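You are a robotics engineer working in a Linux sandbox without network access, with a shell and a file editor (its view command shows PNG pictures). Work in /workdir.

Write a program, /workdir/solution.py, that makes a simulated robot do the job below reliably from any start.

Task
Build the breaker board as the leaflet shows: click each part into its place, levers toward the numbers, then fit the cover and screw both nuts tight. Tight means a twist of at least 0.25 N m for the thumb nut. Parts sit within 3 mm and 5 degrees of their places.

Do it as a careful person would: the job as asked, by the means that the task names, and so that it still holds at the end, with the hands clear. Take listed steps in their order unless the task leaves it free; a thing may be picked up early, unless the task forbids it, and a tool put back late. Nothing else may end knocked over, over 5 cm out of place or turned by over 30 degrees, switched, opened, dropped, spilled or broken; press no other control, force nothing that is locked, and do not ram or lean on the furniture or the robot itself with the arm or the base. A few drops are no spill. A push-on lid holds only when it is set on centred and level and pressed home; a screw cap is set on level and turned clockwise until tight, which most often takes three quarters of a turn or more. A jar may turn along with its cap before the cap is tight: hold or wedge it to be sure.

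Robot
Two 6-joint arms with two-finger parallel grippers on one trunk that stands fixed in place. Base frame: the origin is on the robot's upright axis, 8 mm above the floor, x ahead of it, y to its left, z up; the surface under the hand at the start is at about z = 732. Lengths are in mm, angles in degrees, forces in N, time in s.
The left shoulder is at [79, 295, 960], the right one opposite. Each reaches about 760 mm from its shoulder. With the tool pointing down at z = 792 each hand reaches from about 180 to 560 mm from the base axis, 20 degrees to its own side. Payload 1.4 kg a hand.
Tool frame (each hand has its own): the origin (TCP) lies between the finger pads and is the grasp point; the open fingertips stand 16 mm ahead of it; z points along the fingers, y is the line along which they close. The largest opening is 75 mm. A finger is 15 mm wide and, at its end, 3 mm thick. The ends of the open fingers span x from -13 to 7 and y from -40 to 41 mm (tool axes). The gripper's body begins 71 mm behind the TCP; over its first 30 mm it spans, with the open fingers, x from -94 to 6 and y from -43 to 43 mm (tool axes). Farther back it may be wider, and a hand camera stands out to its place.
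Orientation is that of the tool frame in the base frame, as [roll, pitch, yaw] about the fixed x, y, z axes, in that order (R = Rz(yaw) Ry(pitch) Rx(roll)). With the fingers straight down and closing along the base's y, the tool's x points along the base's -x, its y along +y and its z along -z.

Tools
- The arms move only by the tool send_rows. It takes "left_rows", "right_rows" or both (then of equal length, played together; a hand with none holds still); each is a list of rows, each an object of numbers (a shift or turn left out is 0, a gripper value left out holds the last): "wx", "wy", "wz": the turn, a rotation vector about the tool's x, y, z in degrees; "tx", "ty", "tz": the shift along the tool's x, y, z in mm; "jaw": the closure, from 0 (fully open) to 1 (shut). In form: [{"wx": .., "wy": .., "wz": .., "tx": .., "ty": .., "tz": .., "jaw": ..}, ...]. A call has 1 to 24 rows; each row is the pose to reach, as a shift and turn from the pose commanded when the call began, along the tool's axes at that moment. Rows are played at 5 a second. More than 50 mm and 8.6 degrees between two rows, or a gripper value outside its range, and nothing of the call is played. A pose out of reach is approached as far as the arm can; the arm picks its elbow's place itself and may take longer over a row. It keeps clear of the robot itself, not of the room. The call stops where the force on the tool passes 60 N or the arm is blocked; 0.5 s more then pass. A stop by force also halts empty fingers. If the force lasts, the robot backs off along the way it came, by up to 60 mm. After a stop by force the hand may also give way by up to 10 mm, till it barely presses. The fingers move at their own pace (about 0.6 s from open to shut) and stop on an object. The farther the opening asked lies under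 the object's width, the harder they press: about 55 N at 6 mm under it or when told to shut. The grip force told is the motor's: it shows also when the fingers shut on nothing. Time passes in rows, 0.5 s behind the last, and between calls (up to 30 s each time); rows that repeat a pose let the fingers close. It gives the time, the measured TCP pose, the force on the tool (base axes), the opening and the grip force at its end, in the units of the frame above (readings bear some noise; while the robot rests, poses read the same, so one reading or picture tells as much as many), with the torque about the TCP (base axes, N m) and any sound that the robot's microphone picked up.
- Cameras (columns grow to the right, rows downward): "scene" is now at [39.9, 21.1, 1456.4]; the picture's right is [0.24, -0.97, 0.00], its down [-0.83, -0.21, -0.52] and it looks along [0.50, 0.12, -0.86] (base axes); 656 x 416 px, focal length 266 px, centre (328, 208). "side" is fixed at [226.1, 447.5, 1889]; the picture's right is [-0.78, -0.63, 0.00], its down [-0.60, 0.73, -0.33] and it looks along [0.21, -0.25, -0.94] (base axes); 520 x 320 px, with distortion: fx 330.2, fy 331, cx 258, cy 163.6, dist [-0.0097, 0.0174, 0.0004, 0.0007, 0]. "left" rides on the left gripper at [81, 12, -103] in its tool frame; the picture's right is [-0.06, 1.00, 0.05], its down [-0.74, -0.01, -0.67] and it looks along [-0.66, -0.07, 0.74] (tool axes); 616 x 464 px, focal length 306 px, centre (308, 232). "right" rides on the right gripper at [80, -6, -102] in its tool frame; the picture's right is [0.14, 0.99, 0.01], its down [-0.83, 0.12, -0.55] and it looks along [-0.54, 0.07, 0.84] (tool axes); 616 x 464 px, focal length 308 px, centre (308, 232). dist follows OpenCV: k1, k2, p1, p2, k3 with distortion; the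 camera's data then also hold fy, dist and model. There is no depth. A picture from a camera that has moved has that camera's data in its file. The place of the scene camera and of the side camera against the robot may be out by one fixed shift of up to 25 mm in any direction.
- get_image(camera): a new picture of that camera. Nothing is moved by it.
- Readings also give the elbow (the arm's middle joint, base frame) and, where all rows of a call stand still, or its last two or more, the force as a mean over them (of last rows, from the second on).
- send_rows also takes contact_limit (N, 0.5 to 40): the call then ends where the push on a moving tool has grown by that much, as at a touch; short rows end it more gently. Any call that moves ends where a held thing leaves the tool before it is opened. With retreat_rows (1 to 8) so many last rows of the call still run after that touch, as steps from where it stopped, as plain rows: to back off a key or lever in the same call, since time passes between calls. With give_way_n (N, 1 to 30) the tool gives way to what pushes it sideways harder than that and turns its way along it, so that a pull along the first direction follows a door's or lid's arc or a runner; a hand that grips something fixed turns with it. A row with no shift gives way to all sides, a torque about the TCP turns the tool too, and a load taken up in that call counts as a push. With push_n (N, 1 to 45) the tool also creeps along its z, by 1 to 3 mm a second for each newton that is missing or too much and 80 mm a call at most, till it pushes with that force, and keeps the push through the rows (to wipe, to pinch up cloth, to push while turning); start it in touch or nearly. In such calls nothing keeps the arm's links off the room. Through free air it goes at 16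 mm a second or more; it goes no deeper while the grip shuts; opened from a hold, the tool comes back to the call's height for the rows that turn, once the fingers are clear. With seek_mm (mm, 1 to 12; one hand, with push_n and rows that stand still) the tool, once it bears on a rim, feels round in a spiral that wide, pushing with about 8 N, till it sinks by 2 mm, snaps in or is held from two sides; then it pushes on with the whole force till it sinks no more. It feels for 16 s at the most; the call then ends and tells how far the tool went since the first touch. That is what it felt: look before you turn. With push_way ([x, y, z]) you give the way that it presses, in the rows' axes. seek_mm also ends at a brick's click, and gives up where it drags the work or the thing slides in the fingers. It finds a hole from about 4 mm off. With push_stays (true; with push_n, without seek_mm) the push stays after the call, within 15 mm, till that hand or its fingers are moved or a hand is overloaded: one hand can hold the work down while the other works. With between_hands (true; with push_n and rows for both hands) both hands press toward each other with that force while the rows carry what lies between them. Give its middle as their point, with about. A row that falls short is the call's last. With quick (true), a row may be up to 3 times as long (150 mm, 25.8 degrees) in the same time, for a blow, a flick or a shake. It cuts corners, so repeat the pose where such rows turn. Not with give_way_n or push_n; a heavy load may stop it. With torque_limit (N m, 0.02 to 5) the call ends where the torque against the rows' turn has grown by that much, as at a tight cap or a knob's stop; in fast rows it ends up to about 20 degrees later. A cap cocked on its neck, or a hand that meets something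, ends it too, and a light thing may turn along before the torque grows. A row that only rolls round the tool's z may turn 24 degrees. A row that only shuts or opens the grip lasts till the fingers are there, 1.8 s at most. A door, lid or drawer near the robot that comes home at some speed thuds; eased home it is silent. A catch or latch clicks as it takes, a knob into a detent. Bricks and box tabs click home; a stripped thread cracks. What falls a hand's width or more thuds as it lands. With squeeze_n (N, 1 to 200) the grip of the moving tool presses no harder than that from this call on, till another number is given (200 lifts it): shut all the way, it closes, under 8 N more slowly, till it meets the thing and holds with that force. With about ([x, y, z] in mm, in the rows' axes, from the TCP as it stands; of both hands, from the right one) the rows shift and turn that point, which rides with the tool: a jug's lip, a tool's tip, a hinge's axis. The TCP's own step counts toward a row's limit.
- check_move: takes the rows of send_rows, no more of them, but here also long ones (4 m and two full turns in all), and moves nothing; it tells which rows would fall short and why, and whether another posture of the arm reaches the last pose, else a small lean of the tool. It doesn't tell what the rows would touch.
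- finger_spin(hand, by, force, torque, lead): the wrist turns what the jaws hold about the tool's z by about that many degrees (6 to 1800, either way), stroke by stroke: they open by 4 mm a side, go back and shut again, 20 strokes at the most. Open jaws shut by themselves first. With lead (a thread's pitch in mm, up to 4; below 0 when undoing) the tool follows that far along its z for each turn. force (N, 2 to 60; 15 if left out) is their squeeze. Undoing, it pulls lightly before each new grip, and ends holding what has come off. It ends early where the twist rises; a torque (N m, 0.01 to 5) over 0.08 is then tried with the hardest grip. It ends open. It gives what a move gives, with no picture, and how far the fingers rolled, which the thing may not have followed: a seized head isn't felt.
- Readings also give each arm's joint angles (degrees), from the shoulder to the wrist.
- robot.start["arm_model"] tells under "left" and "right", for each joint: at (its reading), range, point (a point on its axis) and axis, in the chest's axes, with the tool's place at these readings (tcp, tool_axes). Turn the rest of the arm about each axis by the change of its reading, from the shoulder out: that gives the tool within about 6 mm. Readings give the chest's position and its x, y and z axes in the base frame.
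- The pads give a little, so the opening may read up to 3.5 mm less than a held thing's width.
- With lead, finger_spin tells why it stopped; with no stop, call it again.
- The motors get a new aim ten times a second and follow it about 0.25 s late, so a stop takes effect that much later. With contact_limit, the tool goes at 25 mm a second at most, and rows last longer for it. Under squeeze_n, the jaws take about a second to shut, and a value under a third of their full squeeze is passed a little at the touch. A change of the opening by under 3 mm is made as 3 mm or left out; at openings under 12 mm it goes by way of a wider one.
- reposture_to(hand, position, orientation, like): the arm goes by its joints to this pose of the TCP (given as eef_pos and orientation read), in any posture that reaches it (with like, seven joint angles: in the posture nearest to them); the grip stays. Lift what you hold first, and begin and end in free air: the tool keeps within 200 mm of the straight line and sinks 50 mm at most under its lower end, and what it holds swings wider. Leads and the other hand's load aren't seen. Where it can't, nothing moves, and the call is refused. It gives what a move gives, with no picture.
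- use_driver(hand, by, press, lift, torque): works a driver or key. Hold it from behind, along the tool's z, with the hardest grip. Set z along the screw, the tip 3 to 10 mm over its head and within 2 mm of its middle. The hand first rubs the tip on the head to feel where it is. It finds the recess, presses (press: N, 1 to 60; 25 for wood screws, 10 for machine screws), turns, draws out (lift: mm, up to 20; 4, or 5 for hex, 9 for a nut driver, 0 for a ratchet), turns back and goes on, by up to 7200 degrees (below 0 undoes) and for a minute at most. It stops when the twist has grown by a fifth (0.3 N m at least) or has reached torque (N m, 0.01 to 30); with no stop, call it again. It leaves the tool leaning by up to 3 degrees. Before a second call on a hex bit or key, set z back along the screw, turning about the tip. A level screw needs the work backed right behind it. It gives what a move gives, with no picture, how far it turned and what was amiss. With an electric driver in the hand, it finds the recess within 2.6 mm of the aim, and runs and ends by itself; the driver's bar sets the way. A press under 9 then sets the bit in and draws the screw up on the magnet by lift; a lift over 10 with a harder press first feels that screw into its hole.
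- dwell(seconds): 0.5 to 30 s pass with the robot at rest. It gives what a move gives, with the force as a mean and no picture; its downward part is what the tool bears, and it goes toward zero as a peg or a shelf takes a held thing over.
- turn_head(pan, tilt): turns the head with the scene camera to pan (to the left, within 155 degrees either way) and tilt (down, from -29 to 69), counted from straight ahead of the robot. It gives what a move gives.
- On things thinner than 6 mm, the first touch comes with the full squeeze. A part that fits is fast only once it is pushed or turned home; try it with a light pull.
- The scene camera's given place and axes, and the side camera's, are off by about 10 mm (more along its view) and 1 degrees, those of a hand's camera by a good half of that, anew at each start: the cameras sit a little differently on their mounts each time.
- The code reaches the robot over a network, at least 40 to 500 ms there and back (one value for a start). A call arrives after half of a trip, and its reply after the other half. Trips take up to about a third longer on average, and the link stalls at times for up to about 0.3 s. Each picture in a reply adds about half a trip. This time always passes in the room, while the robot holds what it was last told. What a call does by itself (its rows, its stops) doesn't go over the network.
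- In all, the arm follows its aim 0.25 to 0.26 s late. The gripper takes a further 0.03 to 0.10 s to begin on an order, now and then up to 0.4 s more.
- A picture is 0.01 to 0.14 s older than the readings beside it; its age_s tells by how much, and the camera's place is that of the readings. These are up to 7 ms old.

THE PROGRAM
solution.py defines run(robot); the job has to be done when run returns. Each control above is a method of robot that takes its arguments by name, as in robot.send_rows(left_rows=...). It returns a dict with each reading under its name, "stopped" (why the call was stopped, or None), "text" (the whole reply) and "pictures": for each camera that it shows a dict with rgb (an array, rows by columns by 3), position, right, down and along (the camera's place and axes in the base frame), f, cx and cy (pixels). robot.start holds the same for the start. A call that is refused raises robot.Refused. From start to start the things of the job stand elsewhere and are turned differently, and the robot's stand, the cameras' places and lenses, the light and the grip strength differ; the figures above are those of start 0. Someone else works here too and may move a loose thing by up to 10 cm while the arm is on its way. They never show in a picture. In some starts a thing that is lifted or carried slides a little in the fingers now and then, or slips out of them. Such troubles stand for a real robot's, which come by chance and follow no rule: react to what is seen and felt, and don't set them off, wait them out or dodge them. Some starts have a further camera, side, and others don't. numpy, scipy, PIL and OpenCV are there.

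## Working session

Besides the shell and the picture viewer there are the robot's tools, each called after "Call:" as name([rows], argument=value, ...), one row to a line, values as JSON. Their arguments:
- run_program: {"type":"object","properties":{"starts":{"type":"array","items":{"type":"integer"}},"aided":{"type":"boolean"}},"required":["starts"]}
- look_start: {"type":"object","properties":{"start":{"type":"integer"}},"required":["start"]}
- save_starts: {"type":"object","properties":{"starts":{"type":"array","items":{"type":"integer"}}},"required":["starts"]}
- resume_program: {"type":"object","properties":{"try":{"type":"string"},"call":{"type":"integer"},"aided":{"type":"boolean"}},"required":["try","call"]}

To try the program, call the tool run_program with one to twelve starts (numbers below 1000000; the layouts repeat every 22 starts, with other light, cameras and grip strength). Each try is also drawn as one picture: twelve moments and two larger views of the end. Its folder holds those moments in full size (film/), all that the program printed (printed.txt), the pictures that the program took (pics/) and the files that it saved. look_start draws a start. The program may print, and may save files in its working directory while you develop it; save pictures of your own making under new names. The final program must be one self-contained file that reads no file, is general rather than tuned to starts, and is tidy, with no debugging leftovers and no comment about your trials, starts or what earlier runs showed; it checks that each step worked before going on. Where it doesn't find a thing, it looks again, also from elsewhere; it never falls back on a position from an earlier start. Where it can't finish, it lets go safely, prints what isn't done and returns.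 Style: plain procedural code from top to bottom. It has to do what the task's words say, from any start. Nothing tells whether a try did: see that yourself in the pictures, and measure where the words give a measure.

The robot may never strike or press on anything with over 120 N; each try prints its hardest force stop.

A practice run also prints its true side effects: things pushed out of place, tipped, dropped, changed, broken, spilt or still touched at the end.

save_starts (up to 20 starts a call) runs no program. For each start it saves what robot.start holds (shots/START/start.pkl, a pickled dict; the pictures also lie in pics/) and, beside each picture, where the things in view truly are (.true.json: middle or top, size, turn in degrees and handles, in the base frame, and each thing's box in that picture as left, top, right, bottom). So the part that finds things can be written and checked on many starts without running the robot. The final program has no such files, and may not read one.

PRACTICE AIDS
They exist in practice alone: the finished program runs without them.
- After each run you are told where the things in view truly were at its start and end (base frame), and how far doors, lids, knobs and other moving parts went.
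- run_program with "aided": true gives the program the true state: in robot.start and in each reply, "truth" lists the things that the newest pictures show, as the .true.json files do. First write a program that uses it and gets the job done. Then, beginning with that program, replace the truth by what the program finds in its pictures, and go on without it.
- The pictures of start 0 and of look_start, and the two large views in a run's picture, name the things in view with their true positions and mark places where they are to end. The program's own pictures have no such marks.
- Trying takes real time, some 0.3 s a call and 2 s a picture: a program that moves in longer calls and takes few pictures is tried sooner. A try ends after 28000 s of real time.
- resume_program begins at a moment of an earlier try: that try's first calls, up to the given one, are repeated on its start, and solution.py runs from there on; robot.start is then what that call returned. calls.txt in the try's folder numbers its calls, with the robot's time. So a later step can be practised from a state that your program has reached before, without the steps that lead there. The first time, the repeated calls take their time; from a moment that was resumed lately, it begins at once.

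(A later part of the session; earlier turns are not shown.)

```bash
cd /workdir && cat dev/show.py | head -20; python3 dev/show.py 042_start454418 0.7 3 raw 282 283 285 286 297 299; sed -n '1350,1492p' runs/042_start454418/log.txt | grep -v 'settle\|stepped' | cut -c1-170 | head -120
```

```text
exec(open('/workdir/dev/lib.py').read())
# show.py run scale cols [crop x0,y0,x1,y1] [raw] pics...
a=sys.argv[1:];d=rundir(a[0]);k=float(a[1]);cols=int(a[2]);a=a[3:];crop=None
if ',' in a[0]: crop=[int(x) for x in a.pop(0).split(',')]
raw=a[0]=='raw' and a.pop(0)
ids=[j for x in a for j in(range(int(x.split('-')[0]),int(x.split('-')[-1])+1))]
F=[] if raw else [f for f in stream(d+'/fits.pkl') if f[0] in ids];ims=[]
for i in ids:
    im=cv2.imread(d+'/p%04d.jpg'%i)
    if im is None: continue
    im=cv2.resize(cv2.convertScaleAbs(im,alpha=min(1.8,100/np.median(im))),None,fx=k,fy=k,interpolation=cv2.INTER_CUBIC if k>1 else cv2.INTER_AREA)
    for f in F:
        if f[0]==i:
            for p,w in zip(f[3],f[4]): cv2.circle(im,tuple(np.int32(((p+.5)*k-.5)*16)),int(6*k),((0,255,0) if f[2] else (255,255,0)) if w>.15 else (0,0,255),-1,16,4)
    if crop: c=[int(x*k) for x in crop];im=im[c[1]:c[3],c[0]:c[2]].copy()
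    cv2.putText(im,str(i),(3,14),0,.5,(0,255,255),1);ims.append(im)
H=max(i.shape[0] for i in ims);W=max(i.shape[1] for i in ims);M=np.zeros((H*-(-len(ims)//cols),W*min(cols,len(ims)),3),'u1')
for n,i in enumerate(ims): M[n//cols*H:n//cols*H+i.shape[0],n%cols*W:n%cols*W+i.shape[1]]=i
cv2.imwrite('/workdir/v/a.png',M)
[1078 1859/2070]     fit 297 light breaker OK m0.92 n160 s0.3 [ 0.6  0.6  0.5  0.1  0.  -0. ]
[1078 1859/2070]     fit 297 plug breaker OK m0.83 n169 s0.2 [-0.2  0.4 -0.4  0.   0.1  0.1]
[1078 1859/2070]     fit 297 geyser breaker OK m0.70 n128 s0.2 [ 0.2  0.1  0.1  0.   0.  -0.3]
[1078 1859/2070]     fit 297 earth bar OK m0.67 n132 s0.5 [-0.2  0.2 -0.3  0.1 -0.1 -0.3]
[1078 1859/2070]     fit 297 stove breaker OK m0.73 n130 s0.2 [ 0.1 -0.   0.3  0.   0.  -0.2]
[1078 1859/2070]     fit 297 plate OK m0.86 n370 s0.7 [ 0.1  0.2 -0.6  0.   0.1  0. ]
[1078 1859/2070]     fit 297 surge arrester OK m0.72 n131 s0.2 [-0.3 -0.   0.2  0.  -0.  -0.1]
[1078 1859/2070]     fit 297 earth leakage unit OK m0.80 n146 s0.2 [-0.1  0.2  0.   0.2 -0.   0.1]
[1078 1859/2070]     fit 297 neutral bar OK m0.49 n127 s0.7 [ 0.4 -0.5 -0.4  0.   0.  -0.2]
[1078 1859/2070]     fit 297 main switch OK m0.87 n83 s0.8 [-0.7  0.1  0.2  0.2 -0.  -0.3]
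[1078 1859/2070]     fit 297 nut OK m0.90 n62 s0.1 [-0.2 -0.3  0.2 -0.  -0.  -0. ]
[1078 1859/2070]     fit 297 nut OK m0.91 n63 s0.7 [-0.3  0.2 -0.7  0.1 -0.  -0.1]
[1080 1863/2074]     fit 298 light breaker OK m0.86 n169 s0.5 [ 1.2 -0.3  0.5 -0.1  0.  -0. ]
[1080 1863/2074]     fit 298 earth bar OK m0.50 n122 s0.8 [-0.5 -0.6  0.1  0.   0.1 -0.1]
[1080 1863/2074]     fit 298 plug breaker OK m0.89 n148 s0.4 [-0.4 -0.2 -0.   0.1  0.2 -0.2]
[1080 1863/2074]     fit 298 geyser breaker OK m0.76 n95 s0.2 [ 0.3 -0.1  0.4 -0.   0.   0.1]
[1080 1863/2074]     fit 298 plate OK m0.86 n398 s0.8 [-0.2  0.1 -0.7 -0.   0.   0. ]
[1080 1863/2074]     fit 298 stove breaker OK m0.76 n92 s0.2 [ 0.1 -0.1  0.3 -0.  -0.  -0.1]
[1080 1863/2074]     fit 298 surge arrester OK m0.77 n92 s0.2 [ 0.1  0.1  0.4 -0.  -0.  -0. ]
[1080 1863/2074]     fit 298 earth leakage unit OK m0.84 n138 s0.3 [ 0.2 -0.2  0.4 -0.   0.1 -0.1]
[1080 1863/2074]     fit 298 neutral bar no m0.35 n122 s0.4 [ 0.5 -0.  -0.3  0.  -0.  -0.1]
[1080 1863/2074]     fit 298 main switch OK m0.85 n142 s0.1 [-0.   0.1 -0.  -0.1  0.   0. ]
[1082 1869/2078]     fit 299 light breaker OK m0.92 n125 s0.9 [-0.3 -1.2  1.3 -0.1 -0.  -0.1]
[1082 1869/2078]     fit 299 plug breaker OK m0.82 n131 s0.2 [-0.  -0.2  0.4  0.   0.1  0.1]
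[1082 1869/2078]     fit 299 geyser breaker OK m0.79 n124 s0.2 [-0.1 -0.2  0.5  0.   0.1  0.1]
[1082 1869/2078]     fit 299 stove breaker OK m0.81 n124 s0.2 [ 0.  -0.1  0.2 -0.   0.   0.3]
[1082 1869/2078]     fit 299 surge arrester OK m0.80 n124 s0.2 [-0.   0.   0.2  0.   0.1  0.2]
[1082 1869/2078]     fit 299 plate OK m0.82 n407 s0.8 [-0.2 -0.2 -0.6 -0.   0.   0. ]
[1082 1869/2078]     fit 299 earth leakage unit OK m0.80 n187 s0.6 [-0.3  0.1  0.3  0.2  0.1  0.2]
[1082 1869/2078]     fit 299 earth bar OK m0.71 n115 s0.3 [ 0.3  0.1 -0.2  0.  -0.   0. ]
[1082 1869/2078]     fit 299 main switch OK m0.80 n185 s0.2 [0.2 0.1 0.  0.  0.1 0.2]
[1082 1869/2078]     fit 299 neutral bar OK m0.72 n93 s0.1 [-0.2 -0.1 -0.   0.   0.  -0. ]
[1082 1869/2078]     fit 299 nut OK m0.93 n63 s0.1 [-0.1 -0.1  0.1  0.   0.  -0. ]
[1082 1869/2078]     fit 299 nut OK m0.92 n60 s0.2 [-0.3 -0.1  0.1 -0.   0.  -0. ]
[1082 1869/2079]     guess 299 plug breaker w1.11 m0.78 p0.83 sh0.91 n96
[1082 1869/2080] FOUND []
[1082 1869/2080] CHECKPOINT ('light breaker', 90)
[1082 1869/2080] PLAN ligb>r52:15 q[ -8  59 -16  -3  16 -13] at[ 688 -351] to[ 348 -280]
[1084 1877/2088]     fit 300 plate None
[1084 1877/2088]     fit 300 cover None
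[1084 1877/2088]     fit 300 light breaker OK m0.92 n59 s2.3 [-0.3  2.1 -2.1  0.1  0.1 -0.1]
[1086 1879/2090]     fit 301 plate None
[1086 1879/2090]     fit 301 cover None
[1086 1879/2090]     fit 301 light breaker OK m0.86 n90 s1.6 [ 0.9  0.6 -0.5 -0.   0.2  0.1]
[1088 1882/2092]     fit 302 light breaker OK m0.88 n63 s1.4 [ 0.  -0.2 -0.   0.5  0.1  0. ]
[1093 1891/2097]   round light breaker [ 0.18  0.05  0.86 -0.25 -0.27  0.1 ]
[1094 1892/2099]   pinch light breaker 16.651139578670755 16.1
[1096 1895/2103]     fit 303 light breaker OK m0.81 n42 s0.8 [-0.1 -2.3  0.9 -0.7  0.3  0. ]
[1096 1895/2103]   held [-1.76  0.09 -0.1   0.12 -0.38 -0.24]
[1098 1899/2109]     fit 304 light breaker OK m0.84 n40 s0.3 [-0.1  0.3  0.   0.2  0.3 -0.2]
[1100 1903/2113]     fit 305 plate OK m0.83 n186 s2.0 [ 0.6  2.5 -3.1  0.2 -0.3 -0.3]
[1100 1903/2113]     fit 305 light breaker OK m0.74 n40 s2.3 [ 0.2  1.1 -0.2  0.2 -0.2  0.2]
[1107 1914/2128]     fit 306 plate OK m0.82 n221 s1.5 [-0.9  0.5  0.7  0.5  0.1  0.2]
[1107 1914/2128]     fit 306 light breaker no m0.39 n86 s0.6 [ 0.5  2.1  0.7  0.1  0.1 -0.8]
[1109 1917/2130]     fit 307 plate OK m0.74 n288 s0.6 [-0.2 -0.8 -0.6  0.1 -0.2  0.2]
[1109 1917/2130]     fit 307 light breaker no m0.26 n50 s0.3 [ 1.4 -1.5  0.3  0.1  0.  -0.4]
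[1109 1917/2130] SETBACK the light breaker isn't where it was 
[1119 1932/2140]     fit 308 light breaker OK m0.82 n167 s0.8 [ 0.9 -2.4 -1.  -0.1 -0.1  0.2]
[1119 1932/2140]     fit 308 plug breaker OK m0.65 n152 s5.7 [-3.7 -0.6  1.1  0.3 -0.3 -0.3]
[1119 1932/2140]     fit 308 earth bar OK m0.60 n130 s1.4 [-0.5  0.1 -0.8  0.2  0.1 -0.4]
[1119 1932/2140]     fit 308 plug breaker OK m0.94 n23 s0.2 [ 0.3 -0.1 -0.1 -0.1 -0.1 -0.1]
[1119 1932/2140]     fit 308 geyser breaker OK m0.64 n110 s0.1 [ 0.   0.2 -0.1  0.1 -0.  -0. ]
[1119 1932/2140]     fit 308 stove breaker OK m0.69 n104 s0.1 [ 0.2  0.1  0.   0.  -0.  -0. ]
[1119 1932/2140]     fit 308 plate OK m0.83 n339 s0.5 [ 0.3  0.1 -0.3 -0.  -0.1 -0. ]
[1119 1932/2140]     fit 308 surge arrester OK m0.64 n70 s0.1 [-0.1  0.2 -0.1  0.1 -0.   0. ]
[1119 1932/2140]     fit 308 earth leakage unit OK m0.85 n39 s0.1 [ 0.2  0.  -0.2 -0.  -0.1  0. ]
[1119 1932/2140]     fit 308 nut OK m0.95 n62 s0.3 [ 0.2  0.4  0.  -0.  -0.   0. ]
[1119 1932/2140]     fit 308 nut OK m0.89 n63 s0.1 [-0.1 -0.2  0.   0.   0.  -0. ]
[1119 1932/2140] FOUND []
[1119 1932/2140] CHECKPOINT ('light breaker', 90)
[1119 1932/2141] PLAN ligb!r22:6 q[ 33  22  23  29  16 -47] at[361 -78] toFalse
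[1121 1938/2145]     fit 309 plate OK m0.78 n288 s0.4 [ 0.2 -0.8 -0.5 -0.2  0.  -0. ]
[1121 1938/2145]     fit 309 light breaker OK m0.51 n169 s0.7 [-1.1 -0.2 -0.2 -0.4  0.4 -0.4]
[1123 1940/2147]     fit 310 plate OK m0.84 n269 s1.0 [ 0.5  0.6 -0.3 -0.1  0.  -0.1]
[1123 1940/2147]     fit 310 light breaker OK m0.50 n169 s2.5 [-0.5  0.1 -1.3 -0.1  0.   0. ]
[1125 1944/2150]     fit 311 light breaker no m0.44 n164 s4.7 [-0.  -0.  -2.1 -0.1  0.4  0.1]
[1127 1948/2152]   round light breaker [ 2.13 -0.22  1.58 -0.34  1.36 -0.24]
[1128 1949/2153]   pinch light breaker 42.573936422737724 0.0
[1128 1949/2153] SETBACK the fingers didn't get the light breaker 
[1138 1964/2162]     fit 312 light breaker OK m0.88 n164 s0.5 [ 0.3  0.8  1.1  0.   0.1 -0.1]
[1138 1964/2162]     fit 312 plug breaker OK m0.70 n169 s10.8 [-5.   0.3 -3.4 -0.  -0.3 -0.4]
[1138 1964/2162]     fit 312 plug breaker OK m0.92 n45 s1.6 [ 0.2  0.8 -0.5 -0.  -0.1 -0.2]
[1138 1964/2162]     fit 312 earth bar OK m0.63 n132 s0.9 [-0.5  0.3 -0.4  0.1 -0.  -0.2]
[1138 1964/2162]     fit 312 geyser breaker OK m0.72 n129 s0.2 [ 0.1  0.2  0.1  0.   0.  -0.2]
[1138 1964/2162]     fit 312 stove breaker OK m0.79 n93 s0.2 [ 0.2 -0.   0.2  0.1  0.  -0.2]
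[1138 1964/2162]     fit 312 plate OK m0.84 n373 s1.1 [ 0.2  0.3 -0.5 -0.   0.1  0. ]
[1138 1964/2162]     fit 312 surge arrester OK m0.89 n67 s0.3 [ 0.1  0.   0.3  0.1 -0.  -0.2]
[1138 1964/2162]     fit 312 earth leakage unit OK m0.90 n80 s0.4 [ 0.   0.3  0.   0.1 -0.1 -0.1]
[1138 1964/2163]     fit 312 neutral bar no m0.43 n126 s0.5 [ 0.2 -0.2 -0.4 -0.  -0.  -0.1]
[1138 1964/2163]     fit 312 main switch OK m0.84 n64 s0.4 [-0.1 -0.   0.3  0.1  0.  -0.2]
[1138 1964/2163]     fit 312 nut OK m0.90 n62 s0.2 [ 0.2 -0.1  0.1 -0.  -0.   0. ]
[1138 1964/2163]     fit 312 nut OK m0.86 n63 s0.3 [ 0.1  0.2 -0.4  0.1 -0.   0. ]
[1138 1964/2167]     guess 312 light breaker w0.63 m0.47 p0.80 sh0.85 n117
[1140 1971/2171]     fit 313 light breaker OK m0.92 n158 s0.3 [ 0.9 -0.3 -0.2  0.  -0.1 -0.1]
[1140 1971/2171]     fit 313 earth bar OK m0.50 n122 s0.5 [-0.5 -0.3  0.1  0.   0.   0. ]
[1140 1971/2171]     fit 313 plug breaker OK m0.77 n147 s5.9 [-3.   0.9 -2.3 -0.6  0.1 -0.1]
[1140 1971/2171]     fit 313 plug breaker OK m0.94 n28 s1.3 [ 0.3 -0.6 -0.1  0.  -0.2 -0.1]
[1140 1971/2171]     fit 313 geyser breaker OK m0.75 n92 s0.5 [ 0.1 -0.3 -0.   0.1  0.  -0. ]
[1140 1971/2171]     fit 313 plate OK m0.84 n414 s0.9 [ 0.2 -0.1 -0.5 -0.  -0.   0.1]
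[1140 1971/2171]     fit 313 stove breaker OK m0.73 n93 s0.2 [ 0.  -0.1  0.2  0.1 -0.  -0.1]
[1140 1971/2171]     fit 313 surge arrester OK m0.74 n90 s0.3 [-0.  -0.1  0.2  0.1 -0.  -0.1]
[1140 1971/2171]     fit 313 earth leakage unit OK m0.83 n141 s0.1 [-0.  -0.1  0.1 -0.  -0.1 -0.1]
[1140 1971/2172]     fit 313 neutral bar no m0.35 n122 s0.7 [ 0.4 -0.1 -0.4 -0.   0.  -0. ]
[1140 1971/2172]     fit 313 main switch OK m0.84 n141 s0.1 [-0.1 -0.2  0.   0.  -0.  -0. ]
[1140 1971/2172]     fit 313 nut OK m0.82 n22 s0.0 [-0.   0.1  0.   0.  -0.  -0. ]
[1142 1980/2180]     fit 314 light breaker OK m0.96 n98 s0.6 [ 0.3 -1.4  0.8 -0.1 -0.   0. ]
[1142 1980/2180]     fit 314 plug breaker OK m0.80 n184 s10.2 [-3.6  0.  -1.7  0.   0.7 -0. ]
[1142 1980/2180]     fit 314 plug breaker OK m0.84 n86 s0.8 [ 0.5  0.3 -0.2  0.2 -0.1 -0.2]
[1142 1980/2180]     fit 314 geyser breaker OK m0.79 n131 s0.4 [ 0.2  0.3 -0.   0.1  0.   0.1]
[1142 1980/2180]     fit 314 stove breaker OK m0.81 n130 s0.4 [0.2 0.1 0.2 0.1 0.1 0.1]
[1142 1980/2180]     fit 314 surge arrester OK m0.80 n131 s0.2 [ 0.2  0.   0.2  0.1  0.1 -0. ]
[1142 1980/2180]     fit 314 plate OK m0.81 n390 s0.5 [ 0.4 -0.2 -0.1 -0.  -0.1 -0.1]
[1142 1980/2180]     fit 314 earth bar OK m0.62 n121 s0.0 [-0.   0.1 -0.1  0.   0.  -0. ]
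[1142 1980/2181]     fit 314 earth leakage unit OK m0.78 n202 s0.2 [-0.1 -0.1  0.1 -0.1  0.1  0.1]
[1142 1980/2181]     fit 314 main switch OK m0.76 n201 s0.2 [ 0.1 -0.1  0.1 -0.1  0.1  0.1]
[1142 1980/2181]     fit 314 neutral bar OK m0.62 n124 s0.2 [ 0.1  0.  -0.1 -0.   0.1 -0.2]
[1142 1980/2181]     fit 314 nut OK m0.95 n63 s0.2 [-0.1 -0.2  0.1 -0.   0.  -0. ]
[1142 1980/2181]     fit 314 nut OK m0.94 n59 s0.0 [-0. -0. -0.  0.  0.  0.]
[1142 1980/2185]     guess 314 light breaker w1.03 m0.69 p0.94 sh1.00 n176
[1142 1980/2188]     guess 314 light breaker w1.28 m0.94 p0.93 sh1.00 n178
```

View /workdir/v/a.png

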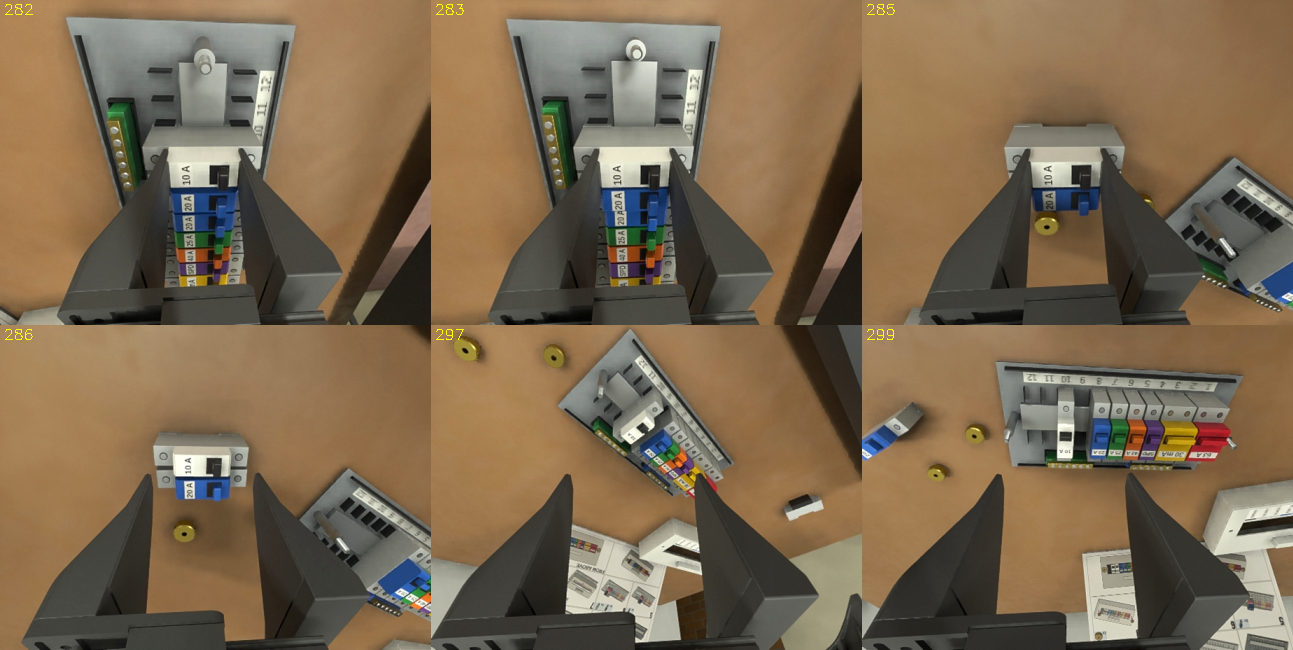

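```bash
cd /workdir && sed -n 200,345p src/60_planning.py; sed -n 1,94p src/78_survey.py
```

```text
        under = cells(carry(spots @ rest, footprint(thing, rest)))
        inside = sample(S.ground, under)
        costs = (tightness((sample(room, under).min(1) - 8) / 2.5) + size(spots[:, :2, 3] - middle_of(thing)[:2]) / 400
                 + np.where(inside.min(1) > -0.3 * size(thing.shape.box[0] - thing.shape.middle) - 8,
                            3 * ramp(inside.min(1), 5, -25), np.inf))
        keep = np.flatnonzero(np.isfinite(costs))[:1500]
        groups.append((shift(0, 0, table_z()) @ rest, spots[keep] @ rest, costs[keep]))
    return groups


def rough_costs(thing, costs, rest, spots):
    """The least cost of any of the rated grips at each spot, other things left aside."""
    grips, least = grips_of(thing), np.full(len(spots), np.inf)
    for hand, cost in zip(HANDS, costs):
        cost = cost + table_cost(hand, rest @ grips.tools, grips.widths)
        for i in np.argsort(cost)[:16]:
            if np.isfinite(cost[i]):
                least = np.minimum(least, cost[i] + reach_cost(hand, spots @ grips.tools[i]))
    return least


def slide_path(thing, start, end):
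    """Poses along which a thing is drawn over the table: it turns only once it is well on its way."""
    middle = pose(thing.shape.middle * S.scale)
    return [pose(between(start @ middle, end @ middle, part)[:3, 3], between(start, end, part ** 2)[:3, :3]) @ inv(middle)
            for part in np.linspace(0, 1, 13)[1:]]


def slide_costs(thing, spot, picks, blocks, room):
    path = np.array(slide_path(thing, pose_of(thing), spot))
    touching = (sample(room, cells(carry(path, footprint(thing, resting_poses(thing.kind)[0])))) < 5).any(1)
    costs = grip_costs(thing, spot, blocks, picks) + 12 * touching.sum()
    for T in path[2:-1:3]:
        costs = np.maximum(costs, grip_costs(thing, T, blocks, np.where(np.isfinite(costs), picks, np.inf)))
    return costs


def as_plan(thing, costs, spot=None, extra=0.0):
    side, grip = np.unravel_index(costs.argmin(), costs.shape)
    return Record(thing=thing, hand=HANDS[side], grip=grip, spot=spot, cost=costs.min() + extra)


def plan_move(thing, goal, direct=True):
    """The next grip, and the spot to set the thing down at unless the grip serves the goal at once."""
    blocks = obstacles(thing)
    picks = grip_costs(thing, pose_of(thing), blocks, thing.tried)
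    best = as_plan(thing, picks + goal, extra=0 if direct else np.inf)
    if best.cost < picks.min() + goal.min() + REGRIP_COST or np.isinf(picks.min()):
        return best
    groups, room = free_spots(thing), room_map(thing)
    if not groups:
        return best
    spots, costs = (np.concatenate([group[k] for group in groups]) for k in (1, 2))
    there = np.concatenate([rough_costs(thing, picks, *group[:2]) for group in groups])
    for _ in range(3):
        onward = costs + REGRIP_COST + np.concatenate([rough_costs(thing, goal, *group[:2]) for group in groups])
        for i in np.argsort(there + onward)[:120]:
            if there[i] + onward[i] < best.cost - 1.5:
                move = (slide_costs(thing, spots[i], picks, blocks, room) if thing.kind == 'cover'
                        else grip_costs(thing, spots[i], blocks, picks))
                plan = as_plan(thing, move, spots[i], costs[i] + REGRIP_COST + grip_costs(thing, spots[i], blocks, goal).min())
                best = min(best, plan, key=lambda option: option.cost)
        if np.isinf(onward.min(initial=np.inf)) or best.cost < picks.min() + onward.min() + REGRIP_COST + 6:
            break
        varied = np.argsort(onward + S.random.uniform(0, 12, len(onward)))[:30]
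        goal = np.min([grip_costs(thing, spots[i], blocks, onward[i]) for i in varied], 0)
    return best


def plan_rake(thing, without):
    """A way to draw a thing to where it can be gripped, with the shut fingertips on its far edge or in its window."""
    T, blocks, room = pose_of(thing), obstacles(thing, *without), room_map(thing, *without, lane=0)
    under, moves = carry(T, footprint(thing, rest_of(thing, T))), []
    for way in (far * rot(2, angle)[:3, 0] for far in (45, 80, 120, 170) for angle in range(0, 360, 20)):
        path = cells(under + np.linspace(way * 20 / size(way), way, 8)[:, None])
        if sample(room, path).min() > 10 and sample(S.ground, path)[-1].mean() > 8:
            moves.append((grip_costs(thing, pose(way) @ T, blocks).min() + size(way) / 50, way))
    tools, ends = S.turns[S.turns[:, 2, 2] < -0.4], corners((-5.8, -2.9, 16), (7, 2.9, 16))
    shares = np.exp(-carry(tools, ends)[..., 2] / 2.5)
    tips, best = shares @ ends / shares.sum(1, keepdims=True), Record(cost=np.inf)
    for hand, (cost, way) in product(HANDS, sorted(moves, key=lambda move: move[0])[:16]):
        reach = 1 / np.abs(T[:3, :3].T @ unit(way) / (thing.shape.box[-1] - thing.shape.middle) / S.scale).max()
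        place = middle_of(thing) - unit(way) * (3 + (NUT_WIDTH * S.scale / 2 if thing.kind == 'nut' else reach))
        place[2] = outline(thing)[:, 2].max()
        if thing.kind == 'cover':
            window = corners((-108, RAIL_Y - 11, COVER_TOP - 3), (108, RAIL_Y + 11, COVER_TOP - 3))
            place = min(carry(T, window * S.scale), key=lambda corner: size(corner - SHOULDER[hand]))
        placed = tools.copy()
        placed[:, :3, 3] = place - carry(tools, tips[:, None])[:, 0]
        costs = cost + 3 + 3 * tools[:, 2, 2] + 8 * np.cross(tools[:, :3, 2], unit(way))[:, 2] ** 2
        costs += np.max([posture_cost(hand, pose(part * way) @ placed) for part in (0, 0.5, 1)], 0)
        live = np.argsort(costs)[:150]
        middles, radii = gripper_balls(hand, 0.0)
        balls, radii = carry(placed[live], middles[radii > 5]), radii[radii > 5]
        costs = (costs[live] + tightness((balls[..., 2] - radii).min(1) - table_z() - 5)
                 + tightness(clearance(balls, radii, blocks_of(thing.shape, T)) + 3)
                 + np.max([tightness(clearance(balls + part * way, radii, blocks)) for part in (0, 0.33, 0.67, 1)], 0))
        if costs.min() < best.cost:
            i = live[costs.argmin()]
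            best = Record(thing=thing, hand=hand, grip=None, hold=inv(T) @ placed[i], tip=tips[i], way=way, cost=costs.min())
    return best


def spot_for(hand, thing):
    """Where a hand can set down its load as it holds it."""
    before = np.full((2, len(grips_of(thing).costs)), np.inf)
    before[HANDS.index(hand), thing.grip] = 0
    blocks, options = obstacles(thing), []
    for rest, spots, costs in free_spots(thing):
        for i in np.argsort(costs + rough_costs(thing, before, rest, spots))[:60]:
            options.append((costs[i] + grip_costs(thing, spots[i], blocks, before).min(), spots[i]))
    return min([(30.0, thing.origin)] + options, key=lambda option: option[0])[1]


def over_seat(kind, seat, place):
    """A part's pose on its way to a seat, at a place measured from there. A module leans away from its neighbour."""
    return pose(seat[:3, 3] + place, turn((0, 5 * (kind in MODULES), 0)) @ seat[:3, :3])


def fit_costs(thing, seats):
    """The cost of each grip for putting the thing into the best of these seats, with the plate at its station.
    The shut fingers should keep off the neighbours. A nut is let go before it is quite down."""
    grips, options = grips_of(thing), []
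    lean = np.degrees(np.arccos(np.clip(-grips.tools[:, 2, 2], -1, 1)))
    usable = np.where((grips.uses == 'fit') & (lean < 40), (lean / 25) ** 4, np.inf)
    parts = [block for part in fitted_parts() for block in blocks_of(part.shape, S.station @ part.place.value)]
    middles, radii = gripper_balls('left', grips.widths - 8)
    for seat in seats:
        down = S.station @ shift(0, 0, 3 * (thing.kind == 'nut')) @ seat
        above = S.station @ over_seat(thing.kind, seat, (0, 0, CARRY_HEIGHT - seat[2, 3]))
        costs = usable + 0.1 * np.array([posture_cost(hand, above @ grips.tools) for hand in HANDS])
        if thing.kind in MODULES:
            costs += 6 * ramp(clearance(carry(down @ grips.tools, middles), radii, parts), 2, -3)
        options.append(grip_costs(thing, down, parts + blocks_of(S.plate.shape, S.station), costs))
    return np.min(options, 0)


def meeting_costs(hand, tool):
    """For each way to turn a thing where the hands meet, the cost of having this tool pose on it."""
    tools = shift(370, 0, table_z() + 175) @ S.turns @ tool
    wrist, costs = -tools[:, :3, :3] @ np.array(TOOL), np.full(len(tools), np.inf)
    apart = (wrist[:, 1] * SIDE[hand] > 50) & (wrist[:, 2] > -10)
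    costs[apart] = posture_cost(hand, tools[apart]) + 0.3 * posture_cost(hand, tools[apart] @ shift(0, 0, -55))
    return costs + 8 * ramp(wrist[:, 1] * SIDE[hand], 120, 60) + 8 * ramp(wrist[:, 2], 70, -10)


# ---------------------------------------------------------------- keeping track of the table

KIT = ('plate', 'main switch', 'earth leakage unit', 'surge arrester', 'geyser breaker', 'plug breaker', 'plug breaker',
       'stove breaker', 'neutral bar', 'earth bar', 'cover', 'light breaker', 'light breaker', 'blanking module', 'nut', 'nut')
ROUNDS = ((0, ((300, 100, 380), (560, 100, 490), (640, 60, 380), (440, 280, 380),
               (740, 330, 380), (640, 400, 510), (580, 570, 380), (280, 470, 380))),
          (-30, ((220, 120, 350), (450, 0, 350), (700, 130, 350), (540, 330, 350),
                 (700, 560, 350), (420, 620, 350), (300, 340, 350), (160, 520, 350))))


def view_of(hand, place, distance=370.0, aside=0.0):
    """Takes a picture that looks down on a place of the table, past the hand's fingers; from farther off where it must."""
    mount = S.arms[hand].mount.value
    grids = np.meshgrid(np.arange(-60, 61, 15), np.arange(-25, 41, 5), np.arange(-90, 181, 30))
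    turns, tilts, extras = (grid.ravel() for grid in grids)
    tools = rot(2, bearing(place - SHOULDER[hand][:2]) + turns) @ rot(1, 180 - tilts)
    rays = tools[:, :3, :3] @ mount[:3, :3] @ unit(np.array([0, -0.3, 1]))
    tools[:, :3, 3] = np.r_[place, table_z()] - rays * (distance + extras[:, None]) - tools[:, :3, :3] @ mount[:3, 3]
    costs = posture_cost(hand, tools) + np.abs(tilts) / 8 + np.abs(turns - aside) / 15 + np.abs(extras) / 30
    costs[(tools[:, 2, 3] < table_z() + CARRY_HEIGHT + 20) | (tools[:, 0, 3] > 580)] = np.inf
    if np.isfinite(costs.min()):
        travel(hand, tools[costs.argmin()], 75)
    return take_view(hand)


def lost_things():
    return [thing for thing in S.things if thing.parent is None]


def board_shape():
    """The plate and all that is fitted to it as one shape."""
    solids = list(S.plate.shape.solids)
    for part in fitted_parts():
        place = np.r_[np.repeat(part.place.value[:3, 3] / S.scale, 2), 0]
        solids += [(paint, *(numbers + place)) for paint, *numbers in part.shape.solids]
    return make_shape(solids, 5.0)


def find_seated(views, thing):
    """Tells whether a lost part lies in a place of its kind on the plate; one that rests on the rims counts as loose."""
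    for view, (kind, x) in product(views, STEPS):
        if kind == thing.kind and S.plate.parent and not part_at(kind, x):
            revisit(view)
            assign(thing, S.plate, seats_of(kind, x)[0], 4 * SEAT_DOUBT + np.diag([0, 0, 9, 0, 0, 0]))
            fit = match_thing(view, thing)
            if convincing(fit) and fit.count > 30 and fit.match + 0.5 * paint_score(view, thing, fit.T)[0] > 1:
                learn_fit(seen_from(view, thing), fit, 0.4)
                thing.fast = thing.fast or kind == 'cover'
                if thing.place.value[2, 3] > seats_of(kind, x)[0][2, 3] + heights_of(kind)[1] and not thing.fast:
                    assign(thing, 'table', inv(pose_of('table')) @ pose_of(thing), 4 * SEAT_DOUBT)
                return True
            thing.parent = None
    return False


def search(views, least=1.0, leaning=False):
    postures, bare = {hand: arm.q for hand, arm in S.arms.items()}, S.plate.shape
    for view in S.first_views:
        view.fits[:] = [(thing, fit) for thing, fit in view.fits if thing not in lost_things()]
    for thing in lost_things():
        if thing is S.plate:
            S.shapes['plate'] = S.plate.shape = board_shape()
        found = S.ground is not None and find_seated(views, thing) or discover(views, thing, least, leaning)
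        S.shapes['plate'] = S.plate.shape = bare
        if found and S.ground is None:
            solve_afresh(S.first_views)
        for view in views:
            view.maps.clear()
    for hand, q in postures.items():
        note_travel(S.arms[hand], q)


def survey(aside, places):
    """Pictures of the whole table, each hand taking its own side, a little differently each time."""
    views = []
    for hand in HANDS:
        for x, y, distance in places + S.random.uniform(-15, 15, np.shape(places)):
            views.append(view_of(hand, np.array([x, y * SIDE[hand]]), distance, aside * SIDE[hand]))
            learn_mount(views[-1])
            review(views[-1])
    if S.ground is None:
        S.first_views += [Record(hand=view.hand, q=view.q, fits=view.fits) for view in views]
    return views


def review(view):
    """Follows the things in a picture, and gives up the places of small loose ones that plainly aren't there."""
    for thing, T in sorted(things_in_sight(view), key=lambda item: size(item[1][:3, 3]) + 400 * (item[0].kind == 'nut')):
        if size(T[:3, 3]) < 520 and not track(view, thing) and thing.parent == 'table' and thing.kind not in LARGE:
            if well_in_sight(view, thing) and getattr(match_thing(view, thing), 'match', 1) < 0.4:
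                thing.parent = None
    view.maps.clear()
```

```bash
cd /workdir && grep -n "PLAN\|SETBACK\|CUT\|MISSING\|TIGHT" runs/042_start312869/log.txt | cut -c1-200 | sed 's/joints allow a turn.*| stopped/ stopped/' | awk -F: '$1>0' | tail -62
```

```text
273:[191 477/967] PLAN earb~r30:6 q[43 38 25 27 30 34] at[219 -21] to[ 61. -51.   0.]
289:[204 502/991] PLAN earb>r0:23 q[ 50  35  23  31   0 -31] at[278 -72] to[ 430 -293]
345:[260 604/1089] PLAN neul!r0:12 q[-12  19  50  19   0  45] at[ 268 -297] toFalse
396:[310 698/1198] PLAN earb!r8:12 q[-12  39  17  33   7  89] at[ 441 -297] toFalse
452:[362 794/1299] PLAN maiw>l0:18 q[ 0 33 23 32  0 29] at[355 327] to[374 340]
476:[385 837/1337] PLAN maiw>l45:11 q[-20  27  39  26  44 -94] at[364 304] to[372 324]
504:[410 884/1378] PLAN maiw!l0:1 q[ 12  21  31  36   0 -90] at[373 326] toFalse
551:[445 946/1447] PLAN earl>r30:13 q[ 28  51   1  59 -20 -40] at[ 365 -253] to[ 420 -256]
577:[471 1000/1494] PLAN earl!r15:2 q[  8  26  22  29 -10  42] at[ 421 -252] toFalse
618:[505 1060/1560] SETBACK the board isn't where it was 
628:[519 1095/1631] PLAN sura!r23:5 q[ -4  46  -9  43  20 -62] at[ 531 -306] toFalse
670:[551 1179/1701] PLAN stob>l37:11 q[-18  42   8   3  10 -13] at[551 159] to[432 244]
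697:[576 1226/1741] PLAN stob!l15:3 q[ -8  31  14  41 -14  81] at[430 244] toFalse
736:[609 1281/1798] PLAN gey >r8:11 q[-23  20  40  35  -3 -30] at[ 245 -419] to[ 288 -264]
761:[635 1330/1841] PLAN gey !r23:4 q[  1   7  49  34  22 -95] at[ 293 -262] toFalse
801:[667 1386/1904] PLAN plur>r38:12 q[  6  39  12   1 -10  13] at[ 557 -267] to[ 476 -264]
828:[691 1430/1949] PLAN plur!r22:3 q[  7  31  16  22 -11  29] at[ 477 -264] toFalse
870:[724 1490/2014] PLAN plur>r30:12 q[-24  37  13  14  17 -32] at[ 485 -459] to[ 432 -284]
898:[747 1531/2054] PLAN plur!r23:3 q[ -2  27  22  29  20 -62] at[ 431 -285] toFalse
950:[784 1593/2130] PLAN cov>l45:139 q[  0  48  -4  21  39 -54] at[674 321] to[504  36]
974:[805 1640/2176] PLAN ligb>l45:30 q[ 15  52   0   1 -27  31] at[633 382] to[509 334]
978:[807 1649/2181] SETBACK the light breaker isn't where it was 
1149:[886 1876/2553] SETBACK can't find the light breaker 
1321:[958 2064/2745] PLAN ligb>r37:12 q[-11  40  11   1   8 -11] at[ 555 -381] to[ 424 -280]
1348:[981 2134/2799] PLAN ligb!r22:4 q[ -1  27  22  31  20 -67] at[ 426 -279] toFalse
1389:[1014 2193/2864] PLAN cov>l23:144 q[-24  47 -12  47 -21  69] at[505  47] to[416 348]
1408:[1034 2242/2908] PLAN ligb>l30:33 q[-25  54 -12  19   9 -17] at[533  83] to[524 163]
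1415:[1038 2251/2915] SETBACK the light breaker isn't where it was 
1534:[1087 2376/3029] SETBACK the light breaker isn't where it was 
1578:[1101 2408/3067] PLAN ligb!l24:4 q[-28  30  16  41  24 -82] at[396 153] toFalse
1621:[1130 2471/3129] SETBACK the board isn't where it was 
1642:[1154 2535/3228] PLAN ligb!l23:7 q[-11  34  12  21  -6  16] at[478 205] toFalse
1701:[1192 2627/3313] SETBACK the board isn't where it was 
1716:[1213 2669/3365] PLAN ligb!l23:10 q[-16  34  11  27  15 -41] at[467 196] toFalse
1788:[1267 2768/3481] SETBACK the board isn't where it was 
1803:[1287 2808/3526] PLAN ligb!l38:9 q[-13  29  26  -3   1  -1] at[496 199] toFalse
1863:[1330 2890/3610] PLAN blan>r37:14 q[-30  35  24  35  37 -98] at[ 394 -384] to[ 396 -384]
1892:[1357 2946/3654] PLAN blan!r22:3 q[ -8  24  26  32 -21  72] at[ 399 -382] toFalse
1930:[1389 3006/3724] PLAN cov>l0:21 q[  3  33  12  43   0 -24] at[409 344] to[544 272]
1947:[1407 3043/3758] PLAN cov!l7:11 q[  0  45 -10  55   7 -98] at[538 276] toFalse
2072:[1447 3116/3863] PLAN nut!r22:7 q[-30  41  12  13   0   0] at[ 439 -526] toFalse
2395:[1631 3510/4460]   TIGHT True 42 [0.13, 0.2, 0.5] 0.09 21.4
2399:[1635 3515/4474] PLAN nut:INF
2400:[1635 3515/4474] SETBACK no hand can get at the nut 
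2403:[1643 3532/4488] PLAN nut:INF
2404:[1643 3532/4488] SETBACK no hand can get at the nut 
2407:[1651 3548/4503] PLAN nut:INF
2408:[1651 3548/4503] SETBACK no hand can get at the nut 
2411:[1659 3564/4517] PLAN nut:INF
2412:[1659 3564/4517] SETBACK no hand can get at the nut 
2415:[1667 3579/4531] PLAN nut:INF
2416:[1667 3579/4531] SETBACK no hand can get at the nut 
2419:[1675 3594/4545] PLAN nut:INF
2420:[1675 3594/4545] SETBACK no hand can get at the nut 
2423:[1683 3610/4558] PLAN nut:INF
2424:[1683 3610/4558] SETBACK no hand can get at the nut 
2427:[1691 3625/4572] PLAN nut:INF
2428:[1691 3625/4572] SETBACK no hand can get at the nut 
2431:[1699 3641/4586] PLAN nut:INF
2432:[1699 3641/4586] SETBACK no hand can get at the nut 
2435:[1707 3656/4602] PLAN nut:INF
2436:[1707 3656/4602] SETBACK no hand can get at the nut 
```

```bash
cd /workdir && sed -n '1,273p' runs/042_start312869/log.txt | grep "guess\|FOUND\|SETBACK\|DRAG\|PLAN" | cut -c1-150 | head -70; sed -n '940,1000p' runs/042_start312869/log.txt | grep -v 'settle\|stepped' | cut -c1-150 | head -40
```

```text
[32 58/62]     guess 16 plate w1.29 m0.88 p0.96 sh0.76 n672
[32 58/67]     guess 16 main switch w1.40 m0.94 p0.95 sh1.00 n171
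[32 58/70]     guess 16 earth leakage unit w1.35 m0.90 p0.95 sh1.00 n160
[32 58/75]     guess 16 surge arrester w1.24 m0.83 p0.86 sh1.00 n189
[32 58/89]     guess 16 geyser breaker w0.75 m0.35 p0.87 sh0.98 n134
[32 58/110]     guess 16 plug breaker w1.17 m0.81 p0.77 sh1.00 n200
[32 58/143]     guess 16 plug breaker w1.11 m0.76 p0.73 sh1.00 n180
[32 58/164]     guess 16 stove breaker w1.18 m0.78 p0.84 sh1.00 n183
[32 58/169]     guess 16 neutral bar w1.26 m0.90 p0.80 sh1.00 n116
[32 58/175]     guess 16 earth bar w1.19 m0.81 p0.84 sh1.00 n104
[32 58/200]     guess 16 cover w1.16 m0.85 p0.83 sh0.64 n321
[32 58/233]     guess 16 light breaker w0.87 m0.68 p0.94 sh0.84 n69
[32 58/249]     guess 16 light breaker w0.84 m0.60 p0.94 sh0.88 n72
[32 58/250]     guess 16 blanking module w1.11 m0.86 p0.75 sh1.00 n159
[32 58/253]     guess 16 nut w1.17 m0.89 p0.78 sh1.00 n35
[32 58/257]     guess 16 nut w1.33 m0.90 p0.99 sh1.00 n58
[64 154/324]     guess 32 geyser breaker w0.82 m0.45 p0.80 sh1.00 n158
[64 154/335]     guess 32 light breaker w0.84 m0.59 p0.94 sh0.88 n74
[64 154/345]     guess 32 light breaker w0.85 m0.61 p0.94 sh0.88 n74
[64 154/352]     guess 32 geyser breaker w0.82 m0.45 p0.80 sh1.00 n158
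[64 154/379]     guess 32 light breaker w0.84 m0.59 p0.94 sh0.88 n74
[64 154/408]     guess 32 light breaker w0.85 m0.66 p0.94 sh0.84 n70
[64 154/413]     guess 32 geyser breaker w0.88 m0.51 p0.80 sh1.00 n141
[64 154/441]     guess 32 light breaker w0.93 m0.62 p0.90 sh0.97 n89
[64 154/473]     guess 32 light breaker w0.86 m0.60 p0.83 sh0.96 n83
[64 154/477]     guess 32 geyser breaker w0.83 m0.45 p0.80 sh1.00 n158
[64 154/508]     guess 32 light breaker w0.84 m0.59 p0.94 sh0.88 n74
[64 154/537]     guess 32 light breaker w0.87 m0.60 p0.94 sh0.91 n75
[64 154/537] FOUND ['geyser breaker', 'light breaker', 'light breaker']
[64 154/537] SETBACK can't find the geyser breaker, the light breaker, the light breaker 
[104 259/609]     guess 48 geyser breaker w0.75 m0.34 p0.87 sh1.00 n145
[104 259/618]     guess 48 light breaker w1.04 m0.72 p0.95 sh1.00 n72
[104 259/626]     guess 48 light breaker w1.04 m0.72 p0.95 sh1.00 n71
[137 348/699]     guess 64 geyser breaker w1.05 m0.72 p0.77 sh0.94 n106
[137 348/708]     guess 64 light breaker w1.05 m0.73 p0.95 sh1.00 n71
[137 348/717]     guess 64 light breaker w1.05 m0.74 p0.94 sh1.00 n71
[137 348/723]     guess 64 geyser breaker w1.05 m0.71 p0.77 sh0.94 n106
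[137 348/753]     guess 64 light breaker w1.04 m0.72 p0.95 sh1.00 n71
[137 348/783]     guess 64 light breaker w0.89 m0.58 p0.92 sh1.00 n82
[137 348/812]     guess 64 light breaker w0.91 m0.65 p0.82 sh0.98 n80
[137 348/841]     guess 64 light breaker w0.91 m0.60 p0.91 sh1.00 n81
[137 348/843] FOUND []
[137 348/843] FOUND []
[137 348/844] DRAG [330.    0.  741.1] 12.06510969745164 ['neutral bar', 'earth bar', 'blanking module']
[137 348/845] PLAN blan>r23:23 q[ 51  47  -1  24 -12  31] at[344  52] to[ 408 -356]
[165 430/914] DRAG [330.   -0.  741.1] 12.06510969745164 ['neutral bar', 'earth bar']
[165 430/916] PLAN neul>r0:22 q[39 46  1 41  0 31] at[340 -40] to[ 279 -292]
[191 477/966] DRAG [330.    0.  741.1] 12.06510969745164 ['earth bar']
[191 477/967] PLAN earb~r30:6 q[43 38 25 27 30 34] at[219 -21] to[ 61. -51.   0.]
[773 1574/2096]   ABOVE [0. 0.] [-1.23  2.62 15.09  0.06  5.07  0.02] [-0.45  0.33]
[776 1579/2102]     fit 242 plug breaker OK m0.76 n146 s0.6 [-0.6  0.1  0.1  0.1  0.5 -0. ]
[776 1579/2102]     fit 242 plate OK m0.51 n273 s1.0 [ 0.7 -0.4 -0.6 -0.  -0.2  0. ]
[776 1579/2102]   DOWN plug breaker right 2.5 [ 0.61 -0.22  1.72 -0.4   4.85 -0.14]
[778 1584/2109]   press 15 [-3.5 -3.5 10. ] False
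[779 1586/2112]   press 24 [-4.1 -2.7 17.3] True
[780 1588/2114]   SEATED plug breaker right [-0.27  0.48  1.98 -0.18  0.04 -0.48] True [-0.39 -0.01 -0.92  8.38  0.24 61.86]
[784 1593/2124]     fit 243 plate OK m0.50 n194 s2.0 [-1.3  0.8  1.6  0.1  0.3  0. ]
[784 1593/2125]   BOARD ['mai 0.78/114', 'ear 0.76/117', 'sur 0.69/81', 'gey 0.71/87', 'plu 0.83/178', 'plu 0.84/86', 'sto 0.74/86', 'neu 0.59/94', 'e
[784 1593/2125] CHECKPOINT ('light breaker', 70)
[784 1593/2130] PLAN cov>l45:139 q[  0  48  -4  21  39 -54] at[674 321] to[504  36]
[788 1610/2141]     fit 244 plate None
[788 1610/2141]     fit 244 light breaker OK m0.60 n66 s1.8 [-1.6 -2.8 -2.4 -0.2 -0.1  0.2]
[788 1610/2141]     fit 244 cover OK m0.82 n164 s2.0 [-1.1 -0.3  1.7 -0.1  0.2 -0.1]
[790 1613/2143]     fit 245 plate None
[790 1613/2143]     fit 245 light breaker no m0.11 n19 s1.0 [ 0.3 -0.8  0.5  0.2  0.1  0. ]
[790 1613/2143]     fit 245 light breaker no m0.51 n16 s5.9 [-2.5 -0.6  1.6 -0.  -0.2 -0.3]
[790 1613/2143]     fit 245 cover OK m0.69 n153 s1.3 [ 1.   0.8  0.1 -0.  -0.1 -0. ]
[792 1616/2145]     fit 246 cover OK m0.65 n95 s1.3 [-0.1  0.4  0.9 -0.  -0.2  0. ]
[798 1626/2151]   round cover [-3.22  0.27 -0.11 -0.17  0.13  0.01]
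[799 1628/2153]   pinch cover 26.96248785707115 26.7
[805 1640/2171]     fit 247 plate None
[805 1640/2171]     fit 247 light breaker no m0.04 n149 s0.8 [-1.3  1.5 -1.2 -0.1 -0.2 -0.1]
[805 1640/2171]     fit 247 cover OK m0.86 n181 s0.9 [-1.1 -1.5  1.6 -0.1  0.4 -0. ]
[805 1640/2171] CHECKPOINT ('light breaker', 70)
[805 1640/2176] PLAN ligb>l45:30 q[ 15  52   0   1 -27  31] at[633 382] to[509 334]
[807 1649/2181]     fit 248 light breaker no m0.01 n133 s0.1 [-0.4 -0.4 -0.7  0.1  0.  -0. ]
[807 1649/2181]     fit 248 plate None
[807 1649/2181]     fit 248 light breaker no m0.01 n159 s0.0 [ 0.1  0.1  0.1  0.  -0.  -0. ]
[807 1649/2181] SETBACK the light breaker isn't where it was 
[817 1664/2191]     fit 249 cover OK m0.79 n45 s0.5 [ 1.1  1.4 -0.8  0.1 -0.  -0.1]
[817 1664/2191]     fit 249 light breaker no m0.02 n163 s0.2 [-0.  -0.9 -0.7  0.   0.  -0. ]
[817 1664/2191]     fit 249 plate None
[817 1664/2191]     fit 249 nut no m0.01 n58 s0.3 [-0.7  0.  -0.4  0.   0.1 -0. ]
[817 1664/2194]     guess 249 light breaker w0.69 m0.34 p0.94 sh1.00 n157
[817 1664/2198]     guess 249 light breaker w0.69 m0.34 p0.94 sh1.00 n157
[819 1675/2204]     fit 250 cover None
[819 1675/2204]     fit 250 plate None
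[821 1686/2234]     guess 251 light breaker w0.77 m0.45 p0.90 sh1.00 n102
[821 1686/2243]     guess 251 light breaker w0.81 m0.47 p0.97 sh1.00 n111
```

View /workdir/runs/042_start312869/film.png

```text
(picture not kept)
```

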